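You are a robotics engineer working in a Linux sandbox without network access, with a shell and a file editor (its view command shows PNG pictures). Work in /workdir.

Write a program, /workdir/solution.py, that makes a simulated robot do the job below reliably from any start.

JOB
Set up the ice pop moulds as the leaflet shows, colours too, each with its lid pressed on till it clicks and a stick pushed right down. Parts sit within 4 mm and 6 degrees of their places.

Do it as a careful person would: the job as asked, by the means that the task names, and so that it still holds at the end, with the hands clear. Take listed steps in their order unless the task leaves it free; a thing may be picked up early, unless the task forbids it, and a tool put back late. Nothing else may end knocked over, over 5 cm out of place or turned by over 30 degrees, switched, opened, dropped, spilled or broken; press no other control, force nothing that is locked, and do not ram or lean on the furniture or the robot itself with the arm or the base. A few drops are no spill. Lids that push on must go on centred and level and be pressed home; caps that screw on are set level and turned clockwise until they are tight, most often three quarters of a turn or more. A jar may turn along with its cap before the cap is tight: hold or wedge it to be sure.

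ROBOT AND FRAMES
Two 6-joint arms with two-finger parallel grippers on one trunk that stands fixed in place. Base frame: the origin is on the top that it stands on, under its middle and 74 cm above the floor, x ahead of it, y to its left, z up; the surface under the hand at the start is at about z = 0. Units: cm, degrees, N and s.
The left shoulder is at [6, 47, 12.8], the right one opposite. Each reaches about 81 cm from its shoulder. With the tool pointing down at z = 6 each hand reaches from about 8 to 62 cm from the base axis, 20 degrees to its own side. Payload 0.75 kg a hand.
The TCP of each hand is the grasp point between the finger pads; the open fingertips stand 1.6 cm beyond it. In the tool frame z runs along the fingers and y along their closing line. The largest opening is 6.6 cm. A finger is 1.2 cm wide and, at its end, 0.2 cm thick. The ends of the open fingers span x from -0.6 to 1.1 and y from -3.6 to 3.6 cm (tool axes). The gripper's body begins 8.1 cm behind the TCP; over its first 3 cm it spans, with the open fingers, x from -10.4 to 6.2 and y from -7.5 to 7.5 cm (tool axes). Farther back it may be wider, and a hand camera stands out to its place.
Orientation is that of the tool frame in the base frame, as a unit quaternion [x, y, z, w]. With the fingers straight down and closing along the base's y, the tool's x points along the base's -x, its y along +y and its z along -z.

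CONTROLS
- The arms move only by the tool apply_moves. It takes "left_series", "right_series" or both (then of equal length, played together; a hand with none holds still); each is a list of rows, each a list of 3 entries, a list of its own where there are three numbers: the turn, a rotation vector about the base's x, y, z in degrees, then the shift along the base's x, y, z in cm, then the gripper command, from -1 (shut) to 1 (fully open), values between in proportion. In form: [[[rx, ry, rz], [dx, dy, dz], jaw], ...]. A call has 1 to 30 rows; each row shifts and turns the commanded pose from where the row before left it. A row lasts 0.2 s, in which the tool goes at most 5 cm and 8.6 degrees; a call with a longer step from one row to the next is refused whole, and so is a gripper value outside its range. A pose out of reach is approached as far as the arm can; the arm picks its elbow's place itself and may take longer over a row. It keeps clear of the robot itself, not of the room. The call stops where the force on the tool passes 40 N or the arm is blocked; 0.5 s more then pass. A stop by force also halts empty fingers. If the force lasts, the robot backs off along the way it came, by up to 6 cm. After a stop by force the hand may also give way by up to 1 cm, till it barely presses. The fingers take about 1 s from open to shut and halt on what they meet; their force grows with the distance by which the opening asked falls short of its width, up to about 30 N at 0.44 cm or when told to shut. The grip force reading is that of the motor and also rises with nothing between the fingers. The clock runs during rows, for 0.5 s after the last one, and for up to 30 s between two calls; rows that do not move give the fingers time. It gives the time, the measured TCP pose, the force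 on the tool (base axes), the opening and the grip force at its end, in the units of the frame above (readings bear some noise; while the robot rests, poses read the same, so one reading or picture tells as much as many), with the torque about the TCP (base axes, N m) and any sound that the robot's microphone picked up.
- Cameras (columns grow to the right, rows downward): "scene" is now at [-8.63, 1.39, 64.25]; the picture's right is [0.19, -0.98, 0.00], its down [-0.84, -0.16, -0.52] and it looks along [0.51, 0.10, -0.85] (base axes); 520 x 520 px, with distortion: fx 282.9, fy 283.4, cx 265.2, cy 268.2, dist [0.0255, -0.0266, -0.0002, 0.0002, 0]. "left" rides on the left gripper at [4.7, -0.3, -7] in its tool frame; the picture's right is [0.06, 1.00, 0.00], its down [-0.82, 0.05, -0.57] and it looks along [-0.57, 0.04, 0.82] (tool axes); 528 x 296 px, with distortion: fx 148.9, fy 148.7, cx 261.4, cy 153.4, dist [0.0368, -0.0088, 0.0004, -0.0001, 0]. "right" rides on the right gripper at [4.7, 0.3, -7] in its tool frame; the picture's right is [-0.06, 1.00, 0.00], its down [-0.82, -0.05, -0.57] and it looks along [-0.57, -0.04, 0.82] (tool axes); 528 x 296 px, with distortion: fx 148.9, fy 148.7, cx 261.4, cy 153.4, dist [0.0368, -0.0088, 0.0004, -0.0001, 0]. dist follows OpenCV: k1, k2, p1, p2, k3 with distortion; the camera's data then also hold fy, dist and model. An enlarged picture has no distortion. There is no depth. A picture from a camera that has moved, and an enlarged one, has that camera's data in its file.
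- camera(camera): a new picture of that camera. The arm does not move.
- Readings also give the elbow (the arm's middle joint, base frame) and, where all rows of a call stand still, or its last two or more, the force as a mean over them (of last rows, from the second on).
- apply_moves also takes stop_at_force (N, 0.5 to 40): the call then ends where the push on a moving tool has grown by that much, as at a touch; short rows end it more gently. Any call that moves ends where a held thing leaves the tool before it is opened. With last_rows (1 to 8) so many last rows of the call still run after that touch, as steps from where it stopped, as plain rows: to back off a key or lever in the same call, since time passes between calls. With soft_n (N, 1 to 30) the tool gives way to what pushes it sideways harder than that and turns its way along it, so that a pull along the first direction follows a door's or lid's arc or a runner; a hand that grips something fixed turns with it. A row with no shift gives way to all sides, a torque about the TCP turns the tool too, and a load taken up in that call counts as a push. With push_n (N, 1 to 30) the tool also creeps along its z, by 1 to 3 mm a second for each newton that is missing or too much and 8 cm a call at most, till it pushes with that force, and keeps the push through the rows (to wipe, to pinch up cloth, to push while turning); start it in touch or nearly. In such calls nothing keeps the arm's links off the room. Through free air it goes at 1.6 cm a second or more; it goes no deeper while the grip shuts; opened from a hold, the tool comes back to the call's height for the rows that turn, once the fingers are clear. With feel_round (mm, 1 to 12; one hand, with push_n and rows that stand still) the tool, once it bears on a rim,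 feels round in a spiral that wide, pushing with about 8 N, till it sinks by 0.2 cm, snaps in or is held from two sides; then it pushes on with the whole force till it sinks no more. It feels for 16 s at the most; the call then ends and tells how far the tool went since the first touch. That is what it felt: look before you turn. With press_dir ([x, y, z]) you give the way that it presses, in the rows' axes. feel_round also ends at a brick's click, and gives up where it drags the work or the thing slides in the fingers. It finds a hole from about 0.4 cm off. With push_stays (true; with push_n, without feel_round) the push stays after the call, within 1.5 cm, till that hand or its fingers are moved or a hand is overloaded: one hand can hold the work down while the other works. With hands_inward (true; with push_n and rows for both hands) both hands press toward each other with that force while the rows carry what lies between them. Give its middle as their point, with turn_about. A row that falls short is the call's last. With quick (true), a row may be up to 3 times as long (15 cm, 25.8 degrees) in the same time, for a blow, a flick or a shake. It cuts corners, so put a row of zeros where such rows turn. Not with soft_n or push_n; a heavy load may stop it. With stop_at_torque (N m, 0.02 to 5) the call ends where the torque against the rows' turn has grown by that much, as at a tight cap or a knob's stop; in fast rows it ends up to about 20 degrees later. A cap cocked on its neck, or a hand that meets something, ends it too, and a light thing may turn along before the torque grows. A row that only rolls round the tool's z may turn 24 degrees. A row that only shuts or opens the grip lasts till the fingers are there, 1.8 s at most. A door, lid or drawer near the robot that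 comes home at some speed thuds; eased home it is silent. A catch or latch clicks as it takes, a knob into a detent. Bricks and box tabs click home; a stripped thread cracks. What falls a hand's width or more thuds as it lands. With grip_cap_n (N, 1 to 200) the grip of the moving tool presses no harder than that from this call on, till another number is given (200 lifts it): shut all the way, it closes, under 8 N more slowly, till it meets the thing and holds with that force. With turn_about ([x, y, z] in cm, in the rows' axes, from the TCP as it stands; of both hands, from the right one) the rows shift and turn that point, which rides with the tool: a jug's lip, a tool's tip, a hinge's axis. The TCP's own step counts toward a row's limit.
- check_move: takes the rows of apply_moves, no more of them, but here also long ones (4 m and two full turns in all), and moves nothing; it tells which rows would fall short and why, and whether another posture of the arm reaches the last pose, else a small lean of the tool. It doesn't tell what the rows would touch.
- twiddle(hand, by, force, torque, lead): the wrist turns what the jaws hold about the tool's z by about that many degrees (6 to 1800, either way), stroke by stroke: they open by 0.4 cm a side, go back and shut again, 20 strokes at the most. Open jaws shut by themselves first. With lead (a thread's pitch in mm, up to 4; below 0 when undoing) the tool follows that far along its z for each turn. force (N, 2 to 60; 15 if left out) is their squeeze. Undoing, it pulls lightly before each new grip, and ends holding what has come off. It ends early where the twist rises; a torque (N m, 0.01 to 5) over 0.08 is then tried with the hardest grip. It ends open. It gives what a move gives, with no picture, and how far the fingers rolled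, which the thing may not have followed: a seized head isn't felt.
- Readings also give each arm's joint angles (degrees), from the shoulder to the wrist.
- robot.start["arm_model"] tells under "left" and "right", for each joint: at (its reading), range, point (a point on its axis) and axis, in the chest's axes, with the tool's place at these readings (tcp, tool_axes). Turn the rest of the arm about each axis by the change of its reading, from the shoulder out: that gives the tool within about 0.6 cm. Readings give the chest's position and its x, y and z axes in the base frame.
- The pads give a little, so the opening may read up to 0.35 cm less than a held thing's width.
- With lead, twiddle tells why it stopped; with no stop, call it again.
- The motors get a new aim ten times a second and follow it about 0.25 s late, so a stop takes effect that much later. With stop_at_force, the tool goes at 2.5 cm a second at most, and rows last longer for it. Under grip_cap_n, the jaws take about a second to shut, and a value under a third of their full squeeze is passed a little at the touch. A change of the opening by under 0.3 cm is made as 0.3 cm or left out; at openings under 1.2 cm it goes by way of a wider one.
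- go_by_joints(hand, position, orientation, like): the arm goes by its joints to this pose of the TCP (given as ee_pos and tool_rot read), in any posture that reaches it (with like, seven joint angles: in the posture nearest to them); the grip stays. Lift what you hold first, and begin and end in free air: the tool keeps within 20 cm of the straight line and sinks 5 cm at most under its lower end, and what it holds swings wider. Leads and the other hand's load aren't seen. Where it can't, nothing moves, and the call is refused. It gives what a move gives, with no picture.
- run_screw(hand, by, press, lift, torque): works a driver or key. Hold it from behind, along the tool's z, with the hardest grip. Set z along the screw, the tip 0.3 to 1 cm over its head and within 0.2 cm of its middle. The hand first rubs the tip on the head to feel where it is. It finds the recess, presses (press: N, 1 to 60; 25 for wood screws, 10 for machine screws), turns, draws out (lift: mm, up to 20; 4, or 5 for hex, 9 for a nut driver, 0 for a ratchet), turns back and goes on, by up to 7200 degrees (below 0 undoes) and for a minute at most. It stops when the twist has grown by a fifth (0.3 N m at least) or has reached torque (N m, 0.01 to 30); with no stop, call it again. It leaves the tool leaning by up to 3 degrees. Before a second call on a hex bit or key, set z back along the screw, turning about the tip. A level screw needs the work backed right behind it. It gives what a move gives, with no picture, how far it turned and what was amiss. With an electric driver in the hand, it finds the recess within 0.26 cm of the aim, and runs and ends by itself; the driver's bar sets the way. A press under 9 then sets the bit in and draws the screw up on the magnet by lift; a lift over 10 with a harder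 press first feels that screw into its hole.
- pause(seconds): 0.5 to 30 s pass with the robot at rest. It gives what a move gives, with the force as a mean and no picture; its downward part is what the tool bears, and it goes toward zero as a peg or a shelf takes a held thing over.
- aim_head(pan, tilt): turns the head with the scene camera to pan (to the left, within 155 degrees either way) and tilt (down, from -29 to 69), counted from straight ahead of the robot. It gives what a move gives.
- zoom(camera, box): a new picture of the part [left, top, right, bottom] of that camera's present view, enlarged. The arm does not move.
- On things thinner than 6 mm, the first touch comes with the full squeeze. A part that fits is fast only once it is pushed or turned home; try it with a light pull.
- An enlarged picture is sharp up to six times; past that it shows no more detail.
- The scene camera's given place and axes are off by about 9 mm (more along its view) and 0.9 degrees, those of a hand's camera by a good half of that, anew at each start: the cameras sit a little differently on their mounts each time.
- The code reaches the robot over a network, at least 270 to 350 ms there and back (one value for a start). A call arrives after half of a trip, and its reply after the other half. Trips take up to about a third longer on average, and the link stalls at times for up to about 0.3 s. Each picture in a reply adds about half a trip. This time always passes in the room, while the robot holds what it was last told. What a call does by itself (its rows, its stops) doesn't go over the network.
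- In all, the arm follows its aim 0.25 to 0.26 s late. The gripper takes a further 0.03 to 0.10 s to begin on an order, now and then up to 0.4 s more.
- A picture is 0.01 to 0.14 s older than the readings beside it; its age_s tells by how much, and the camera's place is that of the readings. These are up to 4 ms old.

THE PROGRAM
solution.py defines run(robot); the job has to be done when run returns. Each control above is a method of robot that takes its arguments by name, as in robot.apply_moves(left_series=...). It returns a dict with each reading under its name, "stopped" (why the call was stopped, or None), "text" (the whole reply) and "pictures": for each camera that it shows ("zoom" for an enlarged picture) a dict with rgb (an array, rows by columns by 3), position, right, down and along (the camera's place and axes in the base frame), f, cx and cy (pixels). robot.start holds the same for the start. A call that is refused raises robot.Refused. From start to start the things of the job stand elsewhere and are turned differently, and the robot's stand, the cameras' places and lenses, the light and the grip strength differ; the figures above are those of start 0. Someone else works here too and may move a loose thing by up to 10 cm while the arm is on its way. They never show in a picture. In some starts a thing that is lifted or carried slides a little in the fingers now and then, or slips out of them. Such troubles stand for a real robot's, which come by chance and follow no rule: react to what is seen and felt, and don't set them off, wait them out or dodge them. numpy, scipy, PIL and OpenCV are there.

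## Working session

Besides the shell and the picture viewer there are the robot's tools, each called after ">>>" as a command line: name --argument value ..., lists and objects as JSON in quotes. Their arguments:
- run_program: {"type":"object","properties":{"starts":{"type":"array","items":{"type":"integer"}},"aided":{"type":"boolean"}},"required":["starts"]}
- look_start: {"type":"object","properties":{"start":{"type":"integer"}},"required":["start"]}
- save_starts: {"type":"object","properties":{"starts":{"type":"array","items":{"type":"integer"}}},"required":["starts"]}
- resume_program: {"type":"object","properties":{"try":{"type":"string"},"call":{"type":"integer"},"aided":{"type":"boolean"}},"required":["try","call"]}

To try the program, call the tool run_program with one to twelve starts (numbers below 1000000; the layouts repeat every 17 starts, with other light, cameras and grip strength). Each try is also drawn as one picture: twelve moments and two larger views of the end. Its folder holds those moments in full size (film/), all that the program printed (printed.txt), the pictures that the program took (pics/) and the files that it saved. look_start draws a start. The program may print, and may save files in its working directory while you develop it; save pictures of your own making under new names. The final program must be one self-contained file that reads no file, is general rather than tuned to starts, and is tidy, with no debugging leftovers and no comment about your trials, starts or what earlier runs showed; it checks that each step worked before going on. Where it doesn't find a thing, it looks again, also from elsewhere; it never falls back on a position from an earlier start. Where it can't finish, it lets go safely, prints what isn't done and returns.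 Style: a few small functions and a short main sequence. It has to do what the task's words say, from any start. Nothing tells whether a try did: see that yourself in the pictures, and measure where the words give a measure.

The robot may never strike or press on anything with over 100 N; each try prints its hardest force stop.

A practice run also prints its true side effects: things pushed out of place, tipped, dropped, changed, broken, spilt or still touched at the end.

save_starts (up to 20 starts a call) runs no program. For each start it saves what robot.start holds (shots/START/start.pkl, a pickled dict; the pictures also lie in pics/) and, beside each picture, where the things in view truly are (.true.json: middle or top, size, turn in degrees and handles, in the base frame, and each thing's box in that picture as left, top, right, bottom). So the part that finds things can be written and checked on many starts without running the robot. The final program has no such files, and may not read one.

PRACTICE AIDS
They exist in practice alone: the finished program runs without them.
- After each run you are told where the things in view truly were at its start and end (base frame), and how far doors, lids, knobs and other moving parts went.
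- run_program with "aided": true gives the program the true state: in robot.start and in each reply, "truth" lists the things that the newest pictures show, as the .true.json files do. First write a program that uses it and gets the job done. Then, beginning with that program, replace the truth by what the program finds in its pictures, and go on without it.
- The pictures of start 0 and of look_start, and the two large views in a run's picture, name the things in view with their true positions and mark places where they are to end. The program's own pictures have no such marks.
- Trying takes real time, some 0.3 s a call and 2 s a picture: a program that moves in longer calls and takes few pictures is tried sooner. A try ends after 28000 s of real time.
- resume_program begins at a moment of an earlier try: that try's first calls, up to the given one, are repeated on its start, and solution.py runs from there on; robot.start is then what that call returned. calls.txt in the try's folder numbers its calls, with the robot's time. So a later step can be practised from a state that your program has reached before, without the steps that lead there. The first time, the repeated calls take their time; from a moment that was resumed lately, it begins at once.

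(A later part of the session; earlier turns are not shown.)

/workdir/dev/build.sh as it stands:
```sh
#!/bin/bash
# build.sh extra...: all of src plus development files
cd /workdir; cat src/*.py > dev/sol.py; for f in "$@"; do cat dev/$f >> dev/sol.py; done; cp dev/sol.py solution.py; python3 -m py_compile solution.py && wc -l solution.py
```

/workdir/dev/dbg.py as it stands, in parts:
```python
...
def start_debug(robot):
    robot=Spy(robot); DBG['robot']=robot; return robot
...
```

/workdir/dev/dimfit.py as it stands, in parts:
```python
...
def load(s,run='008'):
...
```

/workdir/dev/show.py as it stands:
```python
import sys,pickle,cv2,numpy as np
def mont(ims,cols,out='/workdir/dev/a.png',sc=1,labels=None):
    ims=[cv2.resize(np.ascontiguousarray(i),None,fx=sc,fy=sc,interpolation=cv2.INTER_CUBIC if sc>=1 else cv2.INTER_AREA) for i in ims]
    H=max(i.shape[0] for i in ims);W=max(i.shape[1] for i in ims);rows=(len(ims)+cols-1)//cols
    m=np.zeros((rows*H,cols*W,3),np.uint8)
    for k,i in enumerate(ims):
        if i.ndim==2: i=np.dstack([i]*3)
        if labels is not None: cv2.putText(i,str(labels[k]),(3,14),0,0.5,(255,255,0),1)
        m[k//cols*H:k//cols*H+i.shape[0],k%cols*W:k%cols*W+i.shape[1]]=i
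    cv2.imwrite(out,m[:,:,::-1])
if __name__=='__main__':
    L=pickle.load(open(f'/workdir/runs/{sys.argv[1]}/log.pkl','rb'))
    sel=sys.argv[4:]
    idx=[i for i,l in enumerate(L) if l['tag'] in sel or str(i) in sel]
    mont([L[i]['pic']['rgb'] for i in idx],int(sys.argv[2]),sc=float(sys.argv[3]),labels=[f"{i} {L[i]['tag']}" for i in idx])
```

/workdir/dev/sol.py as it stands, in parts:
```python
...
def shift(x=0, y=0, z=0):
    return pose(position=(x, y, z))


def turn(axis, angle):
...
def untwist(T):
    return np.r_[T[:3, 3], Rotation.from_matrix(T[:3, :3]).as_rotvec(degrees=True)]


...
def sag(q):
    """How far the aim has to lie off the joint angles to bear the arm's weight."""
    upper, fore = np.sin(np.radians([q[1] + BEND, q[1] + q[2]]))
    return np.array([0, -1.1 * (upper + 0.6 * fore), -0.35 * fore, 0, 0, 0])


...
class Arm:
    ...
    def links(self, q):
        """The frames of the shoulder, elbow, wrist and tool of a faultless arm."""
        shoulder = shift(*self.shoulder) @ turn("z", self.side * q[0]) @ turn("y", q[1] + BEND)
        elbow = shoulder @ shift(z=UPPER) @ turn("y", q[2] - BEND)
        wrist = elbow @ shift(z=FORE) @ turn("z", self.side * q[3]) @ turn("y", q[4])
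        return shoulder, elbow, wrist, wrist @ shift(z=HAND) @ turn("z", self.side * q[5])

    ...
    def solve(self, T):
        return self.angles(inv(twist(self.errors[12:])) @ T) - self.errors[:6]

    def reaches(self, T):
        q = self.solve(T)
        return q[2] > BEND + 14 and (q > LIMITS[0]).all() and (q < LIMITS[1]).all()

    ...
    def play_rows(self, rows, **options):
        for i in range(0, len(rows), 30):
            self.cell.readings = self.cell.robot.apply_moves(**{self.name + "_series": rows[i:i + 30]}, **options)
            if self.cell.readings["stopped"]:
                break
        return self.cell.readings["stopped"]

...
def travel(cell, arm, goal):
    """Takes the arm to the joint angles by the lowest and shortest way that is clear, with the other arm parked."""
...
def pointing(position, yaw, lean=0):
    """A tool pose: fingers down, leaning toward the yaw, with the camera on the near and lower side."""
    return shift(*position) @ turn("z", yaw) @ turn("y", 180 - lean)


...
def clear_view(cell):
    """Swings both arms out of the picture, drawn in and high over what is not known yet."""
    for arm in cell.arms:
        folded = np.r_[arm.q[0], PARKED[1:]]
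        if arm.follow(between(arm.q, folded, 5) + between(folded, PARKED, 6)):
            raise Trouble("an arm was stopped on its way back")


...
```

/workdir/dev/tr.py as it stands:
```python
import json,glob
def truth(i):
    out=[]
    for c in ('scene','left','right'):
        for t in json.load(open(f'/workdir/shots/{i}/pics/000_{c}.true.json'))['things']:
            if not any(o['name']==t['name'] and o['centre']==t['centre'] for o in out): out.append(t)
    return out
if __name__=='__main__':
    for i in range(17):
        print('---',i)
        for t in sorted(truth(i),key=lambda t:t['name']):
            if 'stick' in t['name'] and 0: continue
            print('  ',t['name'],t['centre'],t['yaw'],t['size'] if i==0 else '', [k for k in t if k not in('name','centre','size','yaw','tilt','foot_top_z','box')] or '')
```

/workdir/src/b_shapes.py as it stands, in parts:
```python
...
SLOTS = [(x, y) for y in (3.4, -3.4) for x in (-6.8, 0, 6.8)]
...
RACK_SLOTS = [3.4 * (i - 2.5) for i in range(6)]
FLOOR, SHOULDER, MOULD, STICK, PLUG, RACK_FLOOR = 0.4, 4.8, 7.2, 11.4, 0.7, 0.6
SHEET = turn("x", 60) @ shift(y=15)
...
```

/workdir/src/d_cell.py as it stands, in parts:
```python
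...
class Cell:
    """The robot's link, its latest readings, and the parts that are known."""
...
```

>>> run_program --starts '[0,1,15]' --aided true

```text
start 0: the program ran to its end; ended at 148 s after 92 calls; force stops 0; side effects: none; picture: runs/009_start0/film.png
truly, at the start (base frame, cm): ice pop mould stand middle [25.3, 9.3, 3.1], turned -88.0 degrees; mould holder middle [44.2, 13.5, 1.2], turned -98.0 degrees; pink ice pop mould middle [26.5, 52.2, 3.6], turned -77.0 degrees; yellow ice pop mould middle [10.5, 16.1, 3.6], turned 154.0 degrees; green ice pop mould middle [13.6, 24.5, 3.6], turned 94.0 degrees; green ice pop mould middle [20.3, 39.3, 3.6], turned -44.0 degrees; pink ice pop mould middle [46.8, 34.3, 3.6], turned 71.0 degrees; yellow ice pop mould middle [24.6, 26.2, 3.6], turned 37.0 degrees; ice pop stick middle [39.1, -15.6, 6.3], turned -67.0 degrees; ice pop stick middle [40.7, -18.6, 6.3], turned -67.0 degrees; ice pop stick middle [42.0, -21.7, 6.3], turned -67.0 degrees; ice pop stick middle [43.1, -25.0, 6.3], turned -67.0 degrees; ice pop stick middle [44.7, -28.0, 6.3], turned -67.0 degrees; ice pop stick middle [46.0, -31.1, 6.3], turned -67.0 degrees; mould lid middle [17.6, -9.1, 1.1], turned 109.0 degrees; mould lid middle [12.7, -17.8, 1.1], turned -112.0 degrees
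truly, at the end (base frame, cm): ice pop mould stand middle [29.9, 6.6, 3.1], turned -89.0 degrees; mould holder middle [31.7, 6.2, 7.2], turned -80.0 degrees; pink ice pop mould middle [26.5, 52.2, 3.6], turned -77.0 degrees; yellow ice pop mould middle [10.5, 16.1, 3.6], turned 154.0 degrees; green ice pop mould middle [13.6, 24.5, 3.6], turned 94.0 degrees; green ice pop mould middle [20.3, 39.3, 3.6], turned -44.0 degrees; pink ice pop mould middle [46.8, 34.3, 3.6], turned 71.0 degrees; yellow ice pop mould middle [24.6, 26.2, 3.6], turned 37.0 degrees; ice pop stick middle [39.1, -15.6, 6.3], turned -67.0 degrees; ice pop stick middle [40.7, -18.6, 6.3], turned -67.0 degrees; ice pop stick middle [42.0, -21.7, 6.3], turned -67.0 degrees; ice pop stick middle [43.1, -25.0, 6.3], turned -67.0 degrees; ice pop stick middle [44.7, -28.0, 6.3], turned -67.0 degrees; ice pop stick middle [46.0, -31.1, 6.3], turned -67.0 degrees; mould lid middle [17.6, -9.1, 1.1], turned 109.0 degrees; mould lid middle [12.7, -17.8, 1.1], turned -112.0 degrees
09 -0.02]
  scene rel [-0.04 -0.35  2.52 -0.89  0.15 -0.12] hand rel [-0.06 -0.32  2.51 -0.84  0.06  0.21]
   TRUTH ice pop mould stand [25.3, 9.3, 3.1] -88.0 0
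   err [ 0.01 -0.02  0.   -0.17  0.08  0.11]
   fit#10 c79 holderx1 share 0.96 n 50 moved [ 0.01  0.02 -0.01  0.15  0.   -0.  ]
  holder [24.63  9.78  6.4   0.03 -0.1  92.4 ]
   TRUTH mould holder [25.4, 9.3, 7.5] -88.0 0
   fit#11 c79 standx1 share 0.00 n 0 moved [ 0. -0.  0.  0.  0. -0.]
   fit#12 c80 standx1 share 0.34 n 11 moved [-0.03  0.07 -0.   -0.    0.    0.19]
   fit#13 c80 holderx1 share 0.99 n 154 moved [-0.01  0.04 -0.03 -0.02  0.09 -0.04]
  scene rel [ 0.05 -0.02  1.57 -0.06  0.01 -0.33] hand rel [ 0.02  0.    1.6  -0.04 -0.08 -0.09]
   TRUTH ice pop mould stand [25.3, 9.3, 3.1] -88.0 0
   err [ 0.02 -0.   -0.   -0.02  0.08  0.1 ]
   err 1.0 [ 0.01 -0.04 -0.    0.23 -0.01 -0.08]
   c81 tcp [24.49  9.9   8.33] F [-1.4 -0.4  1.5] w 0.72  
   err 0.5 [-0.03 -0.13  0.11  0.22  0.06  0.41]
   c82 tcp [24.4   9.83  7.74] F [0.  0.5 0.4] w 0.72  
   err 0 [-0.09 -0.06 -0.2  -0.1  -0.17 -0.05]
   c83 tcp [24.47  9.86  7.55] F [-0.8  1.8  6.4] w 0.72  
   err -0.3 [-0.18 -0.04 -0.47 -0.13 -0.34 -0.29]
   c84 tcp [24.48  9.84  7.53] F [-1.7  5.4 15.4] w 0.72  
   fit#14 c85 holderx1 share 0.95 n 60 moved [-0.    0.01 -0.    0.22  0.33  0.04]
  holder [24.6   9.7   5.01  0.12  0.13 92.71]
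   TRUTH mould holder [25.3, 9.2, 6.2] -88.0 0
  drag c86 tcp [24.74  9.06  7.24] F [-8.5 22.8 14.6] w 0.74  
  drag c87 tcp [26.98  7.11  7.28] F [-15.5   8.6   8.9] w 0.76  
  drag c88 tcp [28.55  6.7   7.29] F [-14.7   5.1   5.6] w 0.74  
time: 138.2
left_ee_pos: [28.94, 5.32, 7.54]
left_tool_rot: [0.68, 0.716, -0.108, 0.117]
left_force: [-14.7, 5.1, 5.6]
left_torque: [-0.08, -0.06, 0.1]
left_grip_width: 0.74
left_grip_force: 30.0
left_joint angles: [57.5, 18.1, 0.0, 97.5, 11.6, 48.9, -36.0]
left_elbow: [14.0, 34.41, 39.5]
right_ee_pos: [-14.91, -39.27, 25.15]
right_tool_rot: [0.764, -0.645, 0.002, -0.001]
right_force: [-0.1, 0.7, 0.3]
right_torque: [0.02, -0.01, 0.01]
right_grip_width: 6.59
right_grip_force: 0.0
right_joint angles: [159.8, -25.4, 0.0, 110.3, -0.1, 95.4, 60.1]
right_elbow: [13.01, -49.59, 42.49]
left joints allow a turn about the tool's z of: [140.0, -210.0]
chest position: [-0.01, 0.0, 12.79]
chest axes: [[1.0, 0.0, 0.0001], [0.0, 1.0, 0.0], [-0.0001, 0.0, 1.0]]
head pan, tilt: [10.7, 58.5]
   TRUTH ice pop mould stand [29.9, 6.6, 3.1] -89.0 0
   TRUTH mould holder [31.7, 6.2, 7.2] -80.0 7

start 1: the program ran to its end; ended at 162 s after 100 calls; force stops 0; side effects: none; picture: runs/009_start1/film.png
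truly, at the start (base frame, cm): ice pop mould stand middle [28.8, 9.2, 3.1], turned 78.0 degrees; mould holder middle [49.9, 0.1, 1.2], turned -89.0 degrees; pink ice pop mould middle [23.1, 36.5, 3.6], turned -106.0 degrees; yellow ice pop mould middle [22.6, 26.2, 3.6], turned -103.0 degrees; green ice pop mould middle [30.2, 36.5, 3.6], turned 157.0 degrees; green ice pop mould middle [43.3, 40.7, 3.6], turned -17.0 degrees; pink ice pop mould middle [22.2, 50.0, 3.6], turned 172.0 degrees; yellow ice pop mould middle [40.6, 30.0, 3.6], turned -1.0 degrees; ice pop stick middle [49.6, -17.5, 6.3], turned -84.0 degrees; ice pop stick middle [50.2, -20.9, 6.3], turned -84.0 degrees; ice pop stick middle [50.6, -24.3, 6.3], turned -84.0 degrees; ice pop stick middle [50.7, -27.7, 6.3], turned -84.0 degrees; ice pop stick middle [51.3, -31.0, 6.3], turned -84.0 degrees; ice pop stick middle [51.6, -34.4, 6.3], turned -84.0 degrees; mould lid middle [26.4, -9.2, 1.1], turned -85.0 degrees; mould lid middle [18.0, -18.4, 1.1], turned -118.0 degrees
truly, at the end (base frame, cm): ice pop mould stand middle [32.3, 8.7, 3.1], turned 82.0 degrees; mould holder middle [32.3, 8.6, 6.2], turned -98.0 degrees; pink ice pop mould middle [23.1, 36.5, 3.6], turned -106.0 degrees; yellow ice pop mould middle [22.6, 26.2, 3.6], turned -103.0 degrees; green ice pop mould middle [30.2, 36.5, 3.6], turned 157.0 degrees; green ice pop mould middle [43.3, 40.7, 3.6], turned -17.0 degrees; pink ice pop mould middle [22.2, 50.0, 3.6], turned 172.0 degrees; yellow ice pop mould middle [40.6, 30.0, 3.6], turned -1.0 degrees; ice pop stick middle [49.6, -17.5, 6.3], turned -84.0 degrees; ice pop stick middle [50.2, -20.9, 6.3], turned -84.0 degrees; ice pop stick middle [50.6, -24.3, 6.3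], turned -84.0 degrees; ice pop stick middle [50.7, -27.7, 6.3], turned -84.0 degrees; ice pop stick middle [51.3, -31.0, 6.3], turned -84.0 degrees; ice pop stick middle [51.6, -34.4, 6.3], turned -84.0 degrees; mould lid middle [26.4, -9.2, 1.1], turned -85.0 degrees; mould lid middle [18.0, -18.4, 1.1], turned -118.0 degrees
.2  -0.03  0.07]
  scene rel [-0.15  0.21  2.52 -0.13 -0.61 -0.09] hand rel [ 0.18  0.24  2.55 -0.33 -0.58  0.45]
   TRUTH ice pop mould stand [28.8, 9.2, 3.1] 78.0 0
   err [ 0.19 -0.01  0.1   0.1   0.34  0.15]
   fit#10 c82 holderx1 share 0.96 n 81 moved [-0.    0.01  0.    0.07  0.01  0.09]
  holder [29.74  8.73  6.22 -0.28  0.26 76.87]
   TRUTH mould holder [29.0, 9.0, 7.3] -102.0 0
   fit#11 c82 standx1 share 0.00 n 0 moved [-0. -0.  0.  0.  0. -0.]
   fit#12 c83 standx1 share 0.44 n 11 moved [ 0.11  0.22 -0.   -0.    0.    0.17]
   fit#13 c83 holderx1 share 0.96 n 111 moved [-0.08 -0.03 -0.02 -0.   -0.04  0.15]
  scene rel [-0.33 -0.26  1.41 -0.05  0.31 -0.31] hand rel [-0.14 -0.01  1.42 -0.05  0.35 -0.29]
   TRUTH ice pop mould stand [28.8, 9.2, 3.1] 78.0 0
   err [-0.01 -0.1  -0.08  0.19  0.02  0.5 ]
   err 1.0 [-0.07  0.14 -0.02 -0.15 -0.13 -0.13]
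   c88 tcp [29.58  8.5   8.42] F [0.1 1.  0.8] w 0.74  
   err 0.5 [-0.03  0.12 -0.13  0.06 -0.06 -0.29]
   c89 tcp [29.58  8.41  7.99] F [-1.8 -0.3  0.6] w 0.74  
   err 0 [-0.21  0.1  -0.33  0.02 -0.15 -0.03]
   c90 tcp [29.62  8.48  7.75] F [-1.6 -0.6  5.2] w 0.74  
   err -0.3 [-0.35  0.09 -0.58 -0.07 -0.64 -0.11]
   c91 tcp [29.63  8.51  7.74] F [-3.6 -5.6 13.3] w 0.74  
   fit#14 c92 holderx1 share 0.99 n 82 moved [-0.02 -0.    0.    0.17  0.84  0.29]
  holder [29.7   8.96  5.18 -0.16  0.16 76.95]
   TRUTH mould holder [28.9, 9.2, 6.2] -102.0 0
  drag c93 tcp [29.31  7.42  7.73] F [ 4.1 14.9  2.1] w 0.74  
  drag c94 tcp [30.68  8.13  7.59] F [-16.  -10.6   8.1] w 0.74  
  drag c95 tcp [32.23  8.53  7.52] F [-15.7  -7.4   6.1] w 0.74  
time: 150.1
left_ee_pos: [-14.95, 39.15, 25.11]
left_tool_rot: [0.766, 0.643, -0.001, 0.0]
left_force: [0.3, -0.4, 0.3]
left_torque: [0.01, 0.01, -0.02]
left_grip_width: 6.6
left_grip_force: 0.0
left_joint angles: [159.4, -25.6, 0.0, 110.5, 0.1, 94.9, 59.5]
left_elbow: [13.1, 49.7, 42.4]
right_ee_pos: [31.69, 8.57, 7.61]
right_tool_rot: [-0.624, 0.747, 0.169, 0.153]
right_force: [-15.7, -7.4, 6.1]
right_torque: [0.06, -0.1, -0.13]
right_grip_width: 0.74
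right_grip_force: 33.3
right_joint angles: [61.5, 40.0, 0.0, 62.4, 14.0, 54.4, -24.2]
right_elbow: [17.4, -26.01, 32.0]
right joints allow a turn about the tool's z of: [200.0, -150.0]
chest position: [0.01, -0.01, 12.82]
chest axes: [[1.0, 0.0, 0.0001], [0.0, 1.0, 0.0], [-0.0001, 0.0, 1.0]]
head pan, tilt: [7.7, 58.0]
   TRUTH ice pop mould stand [32.3, 8.7, 3.1] 82.0 0
   TRUTH mould holder [32.3, 8.6, 6.2] -98.0 0

start 15: the program ran to its end; ended at 174 s after 100 calls; force stops 0; side effects: none; picture: runs/009_start15/film.png
truly, at the start (base frame, cm): ice pop mould stand middle [23.0, 13.3, 3.1], turned -174.0 degrees; mould holder middle [48.5, 13.3, 1.2], turned -85.0 degrees; pink ice pop mould middle [23.3, 50.1, 3.6], turned -123.0 degrees; yellow ice pop mould middle [23.5, 27.8, 3.6], turned -62.0 degrees; green ice pop mould middle [24.2, 35.2, 3.6], turned 73.0 degrees; green ice pop mould middle [37.5, 41.0, 3.6], turned -24.0 degrees; pink ice pop mould middle [29.1, 53.5, 3.6], turned -82.0 degrees; yellow ice pop mould middle [39.7, 31.3, 3.6], turned 84.0 degrees; ice pop stick middle [46.8, -4.0, 6.3], turned -86.0 degrees; ice pop stick middle [47.3, -7.4, 6.3], turned -86.0 degrees; ice pop stick middle [47.5, -10.8, 6.3], turned -86.0 degrees; ice pop stick middle [47.5, -14.2, 6.3], turned -86.0 degrees; ice pop stick middle [47.9, -17.6, 6.3], turned -86.0 degrees; ice pop stick middle [48.2, -21.0, 6.3], turned -86.0 degrees; mould lid middle [24.1, -3.5, 1.1], turned 167.0 degrees; mould lid middle [39.9, -18.6, 1.1], turned -75.0 degrees
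truly, at the end (base frame, cm): ice pop mould stand middle [27.4, 10.4, 3.1], turned -176.0 degrees; mould holder middle [27.5, 10.4, 6.2], turned -176.0 degrees; pink ice pop mould middle [23.3, 50.1, 3.6], turned -123.0 degrees; yellow ice pop mould middle [23.5, 27.8, 3.6], turned -62.0 degrees; green ice pop mould middle [24.2, 35.2, 3.6], turned 73.0 degrees; green ice pop mould middle [37.5, 41.0, 3.6], turned -24.0 degrees; pink ice pop mould middle [29.1, 53.5, 3.6], turned -82.0 degrees; yellow ice pop mould middle [39.7, 31.3, 3.6], turned 84.0 degrees; ice pop stick middle [46.8, -4.0, 6.3], turned -86.0 degrees; ice pop stick middle [47.3, -7.4, 6.3], turned -86.0 degrees; ice pop stick middle [47.5, -10.8, 6.3], turned -86.0 degrees; ice pop stick middle [47.5, -14.2, 6.3], turned -86.0 degrees; ice pop stick middle [47.9, -17.6, 6.3], turned -86.0 degrees; ice pop stick middle [48.2, -21.0, 6.3], turned -86.0 degrees; mould lid middle [24.1, -3.5, 1.1], turned 167.0 degrees; mould lid middle [39.9, -18.6, 1.1], turned -75.0 degrees
7  0.19]
  scene rel [-0.16  0.2   1.84  0.52 -0.38  0.23] hand rel [-0.14  0.23  1.85  0.46 -0.21 -0.02]
   TRUTH ice pop mould stand [23.0, 13.3, 3.1] -174.0 0
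   err [ 0.02 -0.04  0.05 -0.21  0.01  0.07]
   fit#10 c83 holderx1 share 0.99 n 68 moved [-0.    0.01  0.    0.1   0.    0.07]
  holder [23.67 14.69  6.35  0.14  0.02  6.26]
   TRUTH mould holder [23.1, 13.4, 7.4] -174.0 0
   fit#11 c83 standx1 share 0.00 n 0 moved [-0.  0.  0. -0. -0. -0.]
   fit#12 c84 standx1 share 0.60 n 6 moved [ 0.    0.05  0.    0.    0.   -0.06]
   fit#13 c84 holderx1 share 0.65 n 81 moved [-0.07  0.09 -0.01  0.13  0.05  0.28]
  scene rel [-0.08  0.01  1.54  0.27  0.06  0.23] hand rel [-0.01 -0.03  1.55  0.14  0.01 -0.11]
   TRUTH ice pop mould stand [23.0, 13.3, 3.1] -174.0 0
   err [ 0.14 -0.03  0.01 -0.05  0.13 -0.1 ]
   err 1.0 [ 0.09 -0.07  0.02  0.19 -0.13  0.01]
   c89 tcp [23.25 14.56  9.07] F [-0.5  0.5  0.1] w 0.75  
   err 0.5 [ 0.06  0.04 -0.07  0.17  0.06 -0.03]
   c90 tcp [23.24 14.67  8.66] F [-1.2  0.9  0.8] w 0.75  
   err 0 [-0.01  0.   -0.3   0.05  0.18 -0.04]
   c91 tcp [23.26 14.64  8.41] F [-3.7  2.5  9.3] w 0.75  
   err -0.3 [-0.08  0.01 -0.59  0.14 -0.06 -0.18]
   c92 tcp [23.25 14.64  8.4 ] F [-6.9  5.8 20.2] w 0.75  
   fit#14 c93 holderx1 share 1.00 n 60 moved [-0.    0.01 -0.    0.08  0.47  0.39]
  holder [23.58 14.72  5.09 -0.18  0.39  6.1 ]
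   TRUTH mould holder [23.0, 13.3, 6.2] -174.0 0
  drag c94 tcp [23.54 13.82  8.02] F [-7.  18.2 14.8] w 0.82  
  drag c95 tcp [26.45 11.92  7.42] F [-12.4   7.3   3.4] w 0.75  
  drag c96 tcp [28.24 11.69  7.35] F [-12.9   3.9   0.9] w 0.75  
time: 165.1
left_ee_pos: [27.9, 9.69, 7.72]
left_tool_rot: [-0.016, 0.988, 0.012, 0.15]
left_force: [-12.9, 3.9, 0.9]
left_torque: [-0.07, 0.02, 0.04]
left_grip_width: 0.75
left_grip_force: 25.5
left_joint angles: [67.1, 16.3, 0.0, 99.6, -19.0, 60.2, 77.9]
left_elbow: [11.49, 33.99, 39.89]
right_ee_pos: [-14.93, -39.09, 25.21]
right_tool_rot: [0.766, -0.643, 0.0, -0.004]
right_force: [0.3, 0.3, 0.8]
right_torque: [-0.02, 0.03, 0.03]
right_grip_width: 6.6
right_grip_force: 0.1
right_joint angles: [159.6, -25.4, 0.0, 110.2, -0.3, 95.3, 59.6]
right_elbow: [12.99, -49.6, 42.49]
left joints allow a turn about the tool's z of: [250.0, -90.0]
chest position: [-0.0, -0.0, 12.81]
chest axes: [[1.0, 0.0, 0.0], [0.0, 1.0, 0.0], [0.0, 0.0, 1.0]]
head pan, tilt: [14.6, 62.2]
   TRUTH ice pop mould stand [27.4, 10.4, 3.1] -176.0 0
   TRUTH mould holder [27.5, 10.4, 6.2] -176.0 0
```

```bash
cd /workdir; grep -v "^white\|^wood\|mould \[" runs/009_start1/printed.txt | head -42; grep -E "^(left|right) [0-9]|cpu" runs/009_start{0,15}/printed.txt; cat > dev/fm.py <<'E'
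import sys,cv2,glob
from show import mont
run=sys.argv[1]; cols=int(sys.argv[2]); sc=float(sys.argv[3]); idx=[]
for a in sys.argv[4:]:
    if '-' in a: lo,hi=a.split('-'); idx+=range(int(lo),int(hi)+1)
    else: idx.append(int(a))
ims=[cv2.imread(f'/workdir/runs/{run}/f{i:03d}.jpg') for i in idx]; ims=[i[:,:,::-1] for i in ims if i is not None]
if len({i.shape for i in ims})>1: ims=[cv2.resize(i,None,fx=296/i.shape[0],fy=296/i.shape[0],interpolation=cv2.INTER_AREA) if 0 else i for i in ims]
mont(ims,cols,sc=sc)
E
cd dev; python3 fm.py 009_start0 3 1.2 1 2 3 4 5 6 7 8 14
```

```text
blue holder [50.6  -0.59  0.  ] 90.5
steel stand [29.76  8.86 -0.  ] 77.2
brown rack [ 51.02 -26.71  -0.  ] 95.3
right 9 [-0.11  0.01 -0.2  -2.14  0.51 -0.6   0.1  -0.01  0.5  -0.29  0.27  0.16 -0.04  0.4   0.03  0.04  0.08 -0.02] 0.4262792259343283
left 9 [ 1.03  0.06  0.17 -2.84 -0.97  1.83  0.74  0.31 -1.84 -0.1   0.47  0.19  0.62 -0.3  -0.04  0.03 -0.06 -0.69] 0.5480535573711529
cpu 4.250236514 calls 56
right 25 0
   fit#1 c59 standx1 share 0.86 n 86 moved [ 0.1   0.11  0.02  0.   -0.   -0.08]
   fit#2 c61 holderx1 share 0.99 n 77 moved [ 0.24 -0.03  0.2   0.   -0.03 -0.06]
   err [-0.12  0.12  0.18 -0.19 -0.27 -0.26]
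   err [ 0.24  0.06  0.34 -0.17  0.47  0.24]
   err [-0.33 -0.22 -0.5   0.45 -0.77 -0.38]
   err [ 0.4   0.24  0.29 -0.32  0.88  0.68]
   fit#3 c66 holderx1 share 1.00 n 63 moved [-0.01 -0.02  0.05 -0.01  0.   -0.  ]
   err [-0.5  -0.07 -0.24  0.23 -0.62 -0.39]
   err [-0.07 -0.04 -0.15 -0.06  0.12  0.18]
   err [ 0.   -0.07  0.1   0.15 -0.21 -0.32]
   err [ 0.13  0.04 -0.07 -0.29  0.38  0.3 ]
0.74
  gripped c71 tcp [50.76 -0.81  2.81] F [4.  2.8 0. ] w 0.74  
   fit#4 c72 holderx1 share 0.99 n 69 moved [-0.01 -0.07  0.01  0.17  0.04  0.17]
  holder [50.71 -0.35  0.25 -0.07 -0.06 90.2 ]
   TRUTH mould holder [50.1, 0.1, 1.2] -89.0 0
  lifted c73 tcp [50.65 -1.    4.79] F [-0.4  0.2 -3.4] w 0.74  
   fit#5 c74 holderx1 share 0.98 n 62 moved [ 0.   -0.03 -0.   -0.01 -0.1   0.25]
  holder [50.61 -0.57  2.23 -0.05  0.87 89.77]
   TRUTH mould holder [50.0, -0.1, 3.2] -89.0 1
   fit#6 c76 holderx1 share 0.96 n 80 moved [0.01 0.02 0.   0.14 0.01 0.1 ]
  holder [29.56  9.09  7.35  0.11 -0.72 77.61]
   TRUTH mould holder [28.8, 9.3, 8.2] -101.0 1
   fit#7 c76 standx1 share 0.00 n 0 moved [-0. -0.  0.  0.  0. -0.]
   fit#8 c77 standx1 share 0.29 n 10 moved [ 0.15  0.13  0.   -0.    0.01  0.62]
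   fit#9 c77 holderx1 share 0.94 n 137 moved [-0.18  0.11 -0.03  0.2  -0.03  0.07]
  scene rel [-0.15  0.21  2.52 -0.13 -0.61 -0.09] hand rel [ 0.18  0.24  2.55 -0.33 -0.58  0.45]
   TRUTH ice pop mould stand [28.8, 9.2, 3.1] 78.0 0
   err [ 0.19 -0.01  0.1   0.1   0.34  0.15]
   fit#10 c82 holderx1 share 0.96 n 81 moved [-0.    0.01  0.    0.07  0.01  0.09]
  holder [29.74  8.73  6.22 -0.28  0.26 76.87]
   TRUTH mould holder [29.0, 9.0, 7.3] -102.0 0
   fit#11 c82 standx1 share 0.00 n 0 moved [-0. -0.  0.  0.  0. -0.]
   fit#12 c83 standx1 share 0.44 n 11 moved [ 0.11  0.22 -0.   -0.    0.    0.17]
   fit#13 c83 holderx1 share 0.96 n 111 moved [-0.08 -0.03 -0.02 -0.   -0.04  0.15]
runs/009_start0/printed.txt:right 9 [ 0.72 -0.12 -0.21 -0.89 -0.71  0.83 -0.54 -0.21 -0.47  0.12 -0.29 -0.15 -0.81  0.45 -0.1   0.07  0.07 -0.18] 0.41717801462382964
runs/009_start0/printed.txt:left 9 [-0.02 -0.22  0.22 -0.    3.9  -2.32 -0.08  0.44 -0.06  0.2  -0.22 -0.12  0.45  0.36  0.13 -0.1   0.24 -0.2 ] 0.49935878340543116
runs/009_start0/printed.txt:cpu 4.368699847 calls 57
runs/009_start0/printed.txt:left 15 0
runs/009_start15/printed.txt:right 5 [ 1.36  0.46  0.25 -6.14 -0.81  1.84  0.45  0.38  1.05  0.18  0.03  0.02  0.28  2.1  -0.19 -0.05 -0.1   0.6 ] 0.4471317790991076
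runs/009_start15/printed.txt:left 9 [-1.62 -0.3   0.51  4.27 -0.05 -0.86 -0.24 -0.38 -0.    0.26 -0.14 -0.08  0.62  1.47 -0.03 -0.02 -0.07  0.07] 0.6767599761945989
runs/009_start15/printed.txt:cpu 12.868335255 calls 57
runs/009_start15/printed.txt:left 15 0
```

View /workdir/dev/a.png

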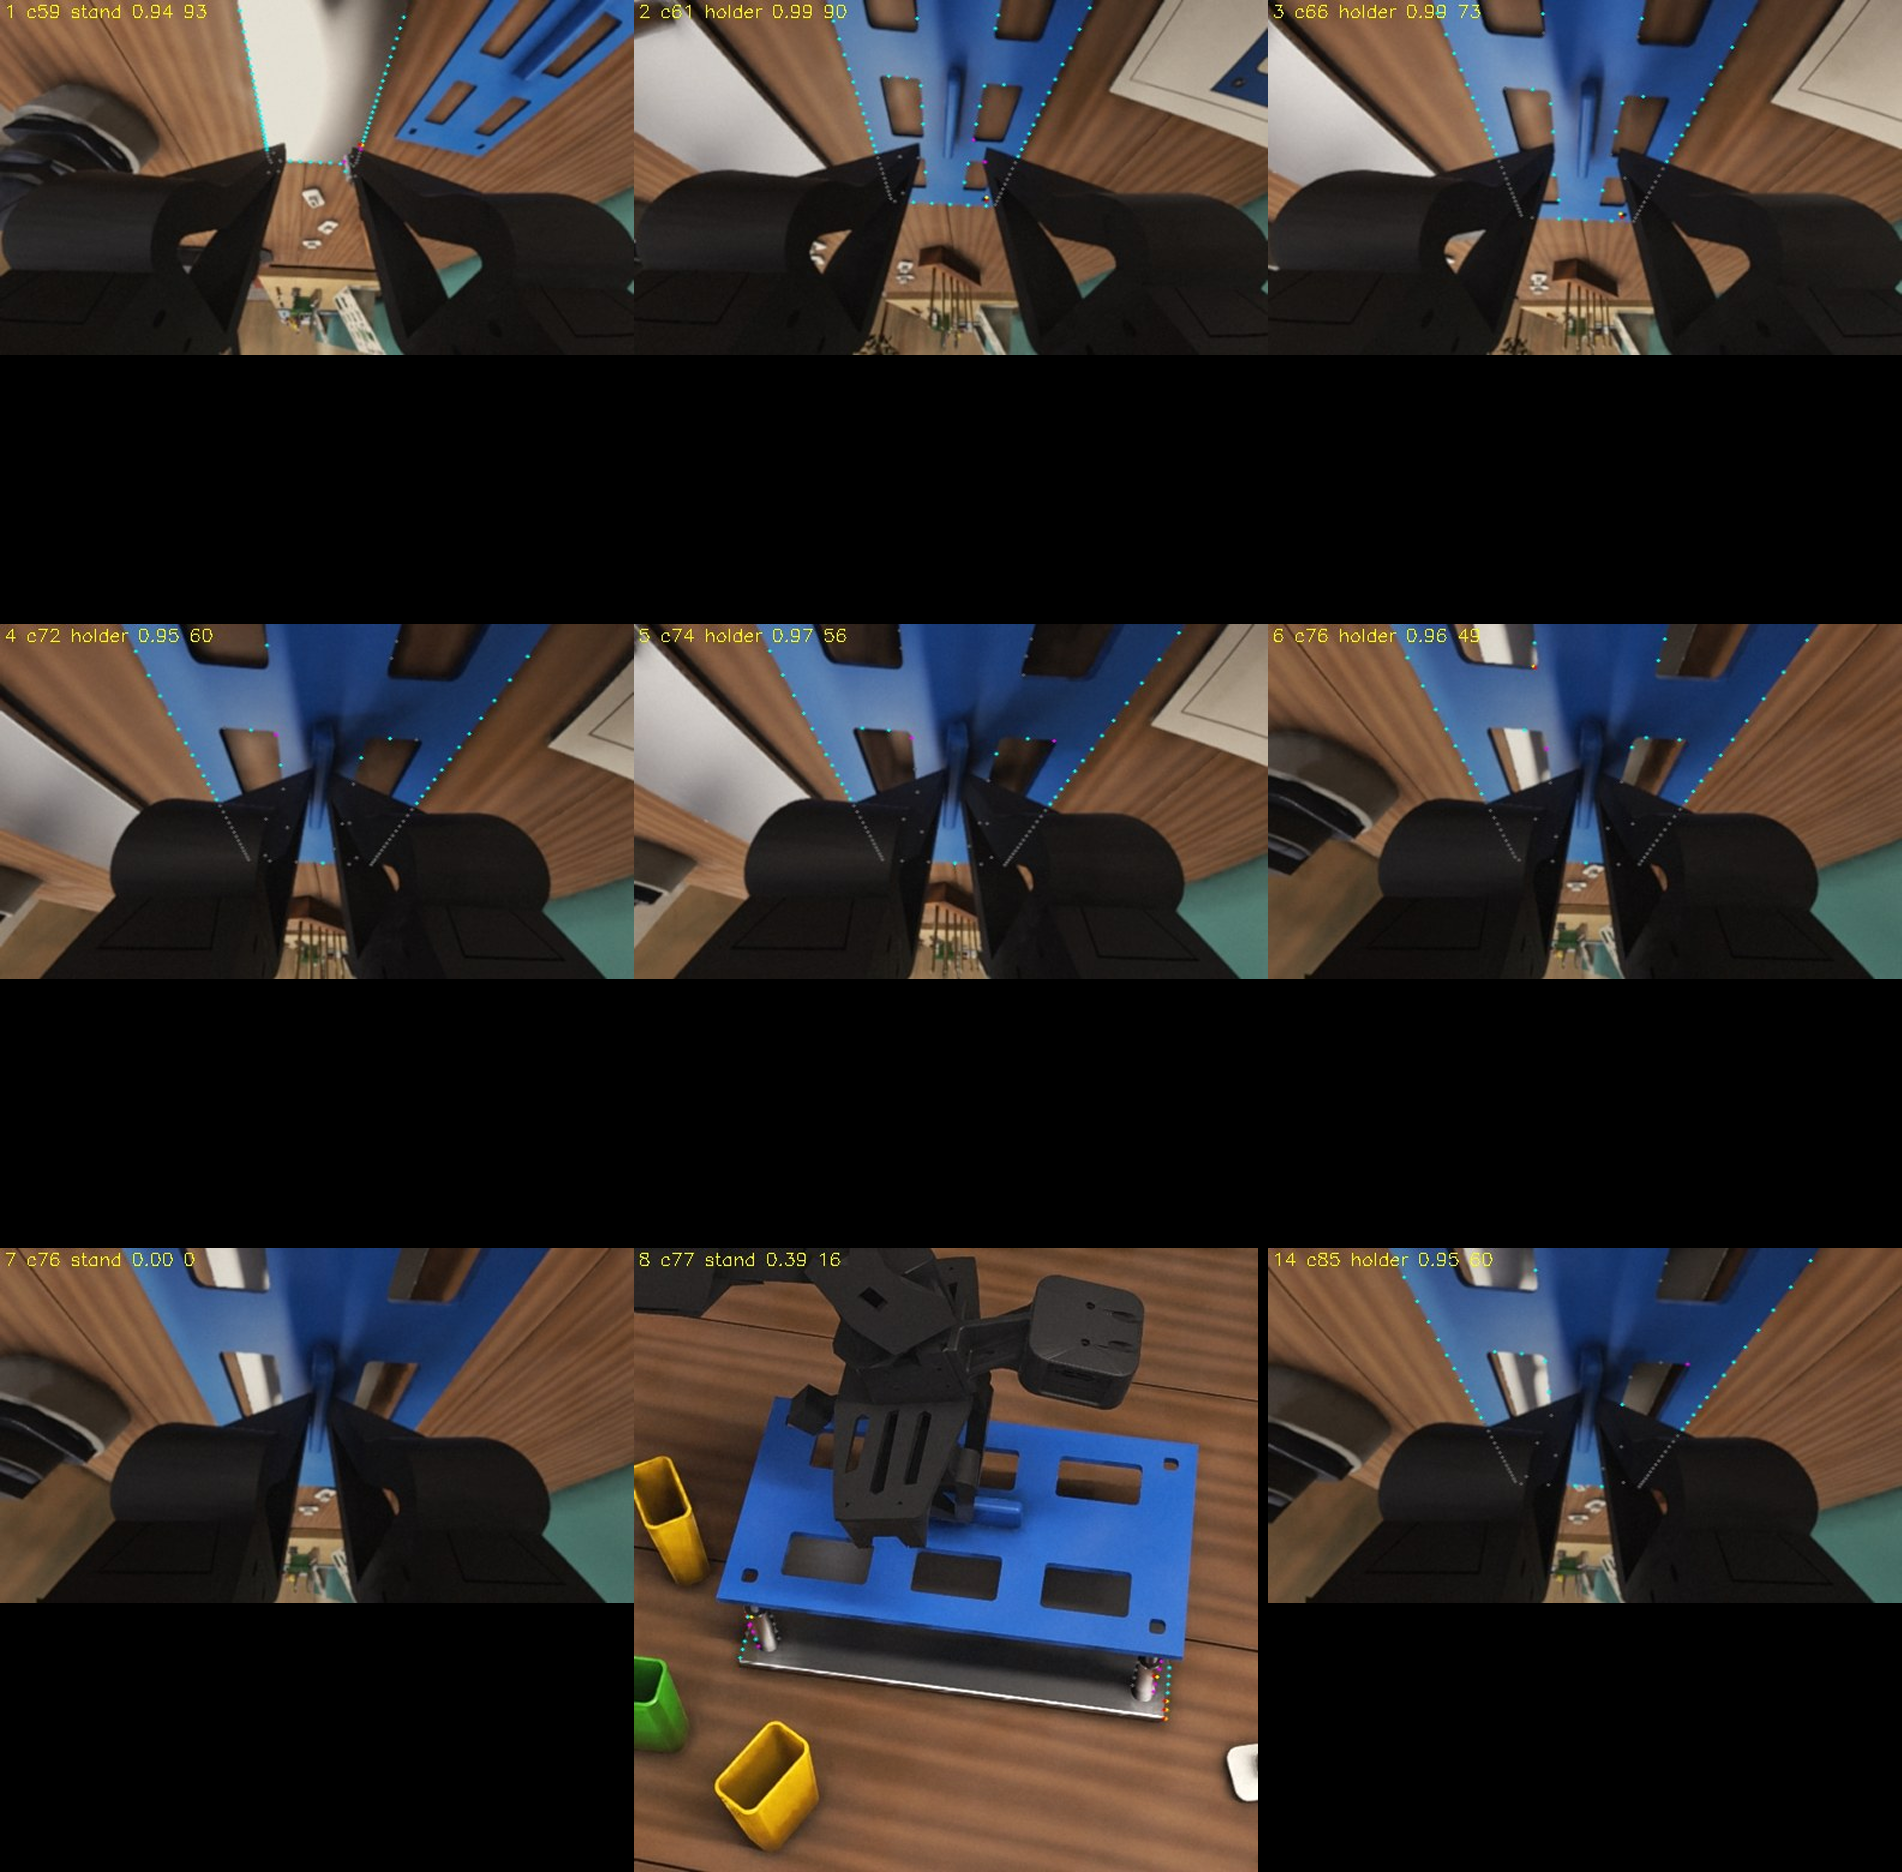

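```bash
cd /workdir; sed -i 's/0.4, 4.8, 7.2, 11.4/0.4, 5.0, 7.2, 11.4/' src/b_shapes.py; cat >> dev/dbg.py <<'E'
_print=print; _dbg=[]
def print(*a,**k):
    if DBG['robot'] is None: return _print(*a,**k)
    if not _dbg: _dbg.append(open('dbg.txt','w'))
    _print(*a,file=_dbg[0],flush=True,**k)
E
cat > dev/e5.py <<'E'
def run(robot):
    robot=start_debug(robot); cell=Cell(robot); clear_view(cell); out=[]; rng=np.random.default_rng(1)
    global FRICTION
    FRICTION=FRICTION*0
    for arm in cell.arms:
        for place,lean in (((22,-arm.side*20,20),0),((30,arm.side*3,20),30)):
            q0=arm.solve(pointing(place,arm.side*80,lean)); travel(cell,arm,q0); x=np.zeros(6); aim0=arm.aim.copy(); rec=[(x.copy(),arm.q)]
            for k in range(24):
                y=np.clip(x+rng.normal(size=6)*.7,-1.5,1.5); n=(1,4)[k%2]
                A,B=arm.links(aim0+x)[3],arm.links(aim0+y)[3]
                arm.play_rows([[list(untwist(B@inv(A))[3:]/n),list((B-A)[:3,3]/n),1]]*n); x=y; rec.append((x.copy(),arm.q))
            cell.readings=robot.pause(seconds=1); rec.append((x.copy(),arm.q)); arm.aim=arm.q+sag(arm.q)
            out.append(rec)
    pickle.dump(out,open('steps.pkl','wb'))
E
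dev/build.sh dbg.py e5.py; cd dev; cat > s11.py <<'E'
from dimfit import *
class R: pass
for s in range(17):
    r=R(); r.start=pickle.load(open(f'/workdir/shots/{s}/start.pkl','rb')); cell=Cell(r); tr=truth(s)
    st=[t for t in tr if 'stand' in t['name']]; ho=[t for t in tr if 'holder' in t['name']]
    if not st: print(s,'no stand'); continue
    S=shift(*st[0]['centre'][:2])@turn('z',st[0]['yaw'])
    def need(arm,T,z,yaws=(0,180)):
        for lean in range(0,91,10):
            for yaw in yaws:
                if arm.reaches(T@pointing((0,0,z),yaw,lean)): return lean
        return 99
    L,Rr=cell.arms; H=shift(*ho[0]['centre'][:2])@turn('z',ho[0]['yaw'])
    print(s,st[0]['centre'][:2],st[0]['yaw'],'holder',[need(a,H,5) for a in cell.arms],'Lm',max(need(L,S@shift(*c),14) for c in SLOTS),'Rlid',sorted(need(Rr,S@shift(*c),11,(0,90,180,270)) for c in SLOTS),'Rst',sorted(need(Rr,S@shift(*c),20.5) for c in SLOTS),sorted(need(Rr,S@shift(*c),20.5,(90,270)) for c in SLOTS))
E
python3 s11.py
```

```text
809 solution.py
0 [25.3, 9.3] -88.0 holder [0, 50] Lm 0 Rlid [0, 0, 10, 20, 30, 30] Rst [0, 10, 20, 30, 40, 40] [0, 10, 50, 50, 99, 99]
1 [28.8, 9.2] 78.0 holder [30, 30] Lm 0 Rlid [0, 0, 10, 20, 30, 40] Rst [0, 10, 20, 30, 40, 40] [0, 20, 99, 99, 99, 99]
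2 [16.1, 11.8] 89.0 holder [50, 30] Lm 0 Rlid [0, 0, 10, 10, 30, 30] Rst [0, 10, 20, 20, 40, 40] [0, 10, 90, 99, 99, 99]
3 [21.3, 5.0] -90.0 holder [0, 10] Lm 0 Rlid [0, 0, 0, 0, 10, 20] Rst [0, 0, 0, 10, 20, 30] [0, 0, 0, 20, 80, 90]
4 [22.7, 5.3] 174.0 holder [20, 40] Lm 0 Rlid [0, 0, 0, 0, 10, 10] Rst [0, 0, 10, 60, 60, 90] [0, 0, 10, 20, 20, 20]
5 [31.2, 5.9] -91.0 holder [10, 30] Lm 0 Rlid [0, 0, 0, 10, 20, 30] Rst [0, 10, 20, 30, 30, 40] [0, 10, 30, 40, 99, 99]
6 [29.9, 18.8] -131.0 holder [20, 99] Lm 0 Rlid [20, 30, 40, 50, 60, 80] Rst [30, 40, 50, 60, 70, 90] [80, 90, 99, 99, 99, 99]
7 [22.9, -4.8] -62.0 holder [99, 10] Lm 20 Rlid [0, 0, 0, 0, 0, 0] Rst [0, 0, 0, 0, 0, 0] [0, 0, 0, 0, 0, 0]
8 [19.9, 4.3] -127.0 holder [0, 40] Lm 0 Rlid [0, 0, 0, 0, 10, 20] Rst [0, 0, 0, 10, 20, 30] [0, 0, 0, 10, 50, 60]
9 [22.7, 9.8] -151.0 holder [20, 99] Lm 0 Rlid [0, 0, 0, 20, 20, 40] Rst [0, 20, 20, 30, 40, 50] [0, 20, 20, 40, 40, 60]
10 [20.7, 7.2] 44.0 holder [0, 50] Lm 0 Rlid [0, 0, 0, 10, 20, 30] Rst [0, 0, 10, 20, 30, 40] [0, 0, 10, 30, 50, 60]
11 [28.2, 1.4] -155.0 holder [99, 60] Lm 0 Rlid [0, 0, 0, 0, 0, 20] Rst [0, 0, 0, 10, 20, 30] [0, 0, 0, 10, 20, 40]
12 [18.5, 0.2] -67.0 holder [0, 10] Lm 0 Rlid [0, 0, 0, 0, 0, 0] Rst [0, 0, 0, 0, 0, 20] [0, 0, 0, 0, 0, 20]
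13 [21.3, 5.0] -90.0 holder [99, 10] Lm 0 Rlid [0, 0, 0, 0, 10, 20] Rst [0, 0, 0, 10, 20, 30] [0, 0, 0, 20, 80, 90]
14 [25.6, 2.5] -52.0 holder [99, 30] Lm 0 Rlid [0, 0, 0, 0, 0, 10] Rst [0, 0, 0, 10, 20, 40] [0, 0, 0, 10, 10, 30]
15 [23.0, 13.3] -174.0 holder [0, 99] Lm 0 Rlid [0, 10, 20, 20, 30, 40] Rst [40, 50, 60, 99, 99, 99] [20, 20, 30, 30, 40, 50]
16 [23.3, -2.7] -6.0 holder [99, 0] Lm 20 Rlid [0, 0, 0, 0, 0, 0] Rst [0, 0, 0, 0, 0, 0] [0, 0, 0, 0, 0, 0]
```

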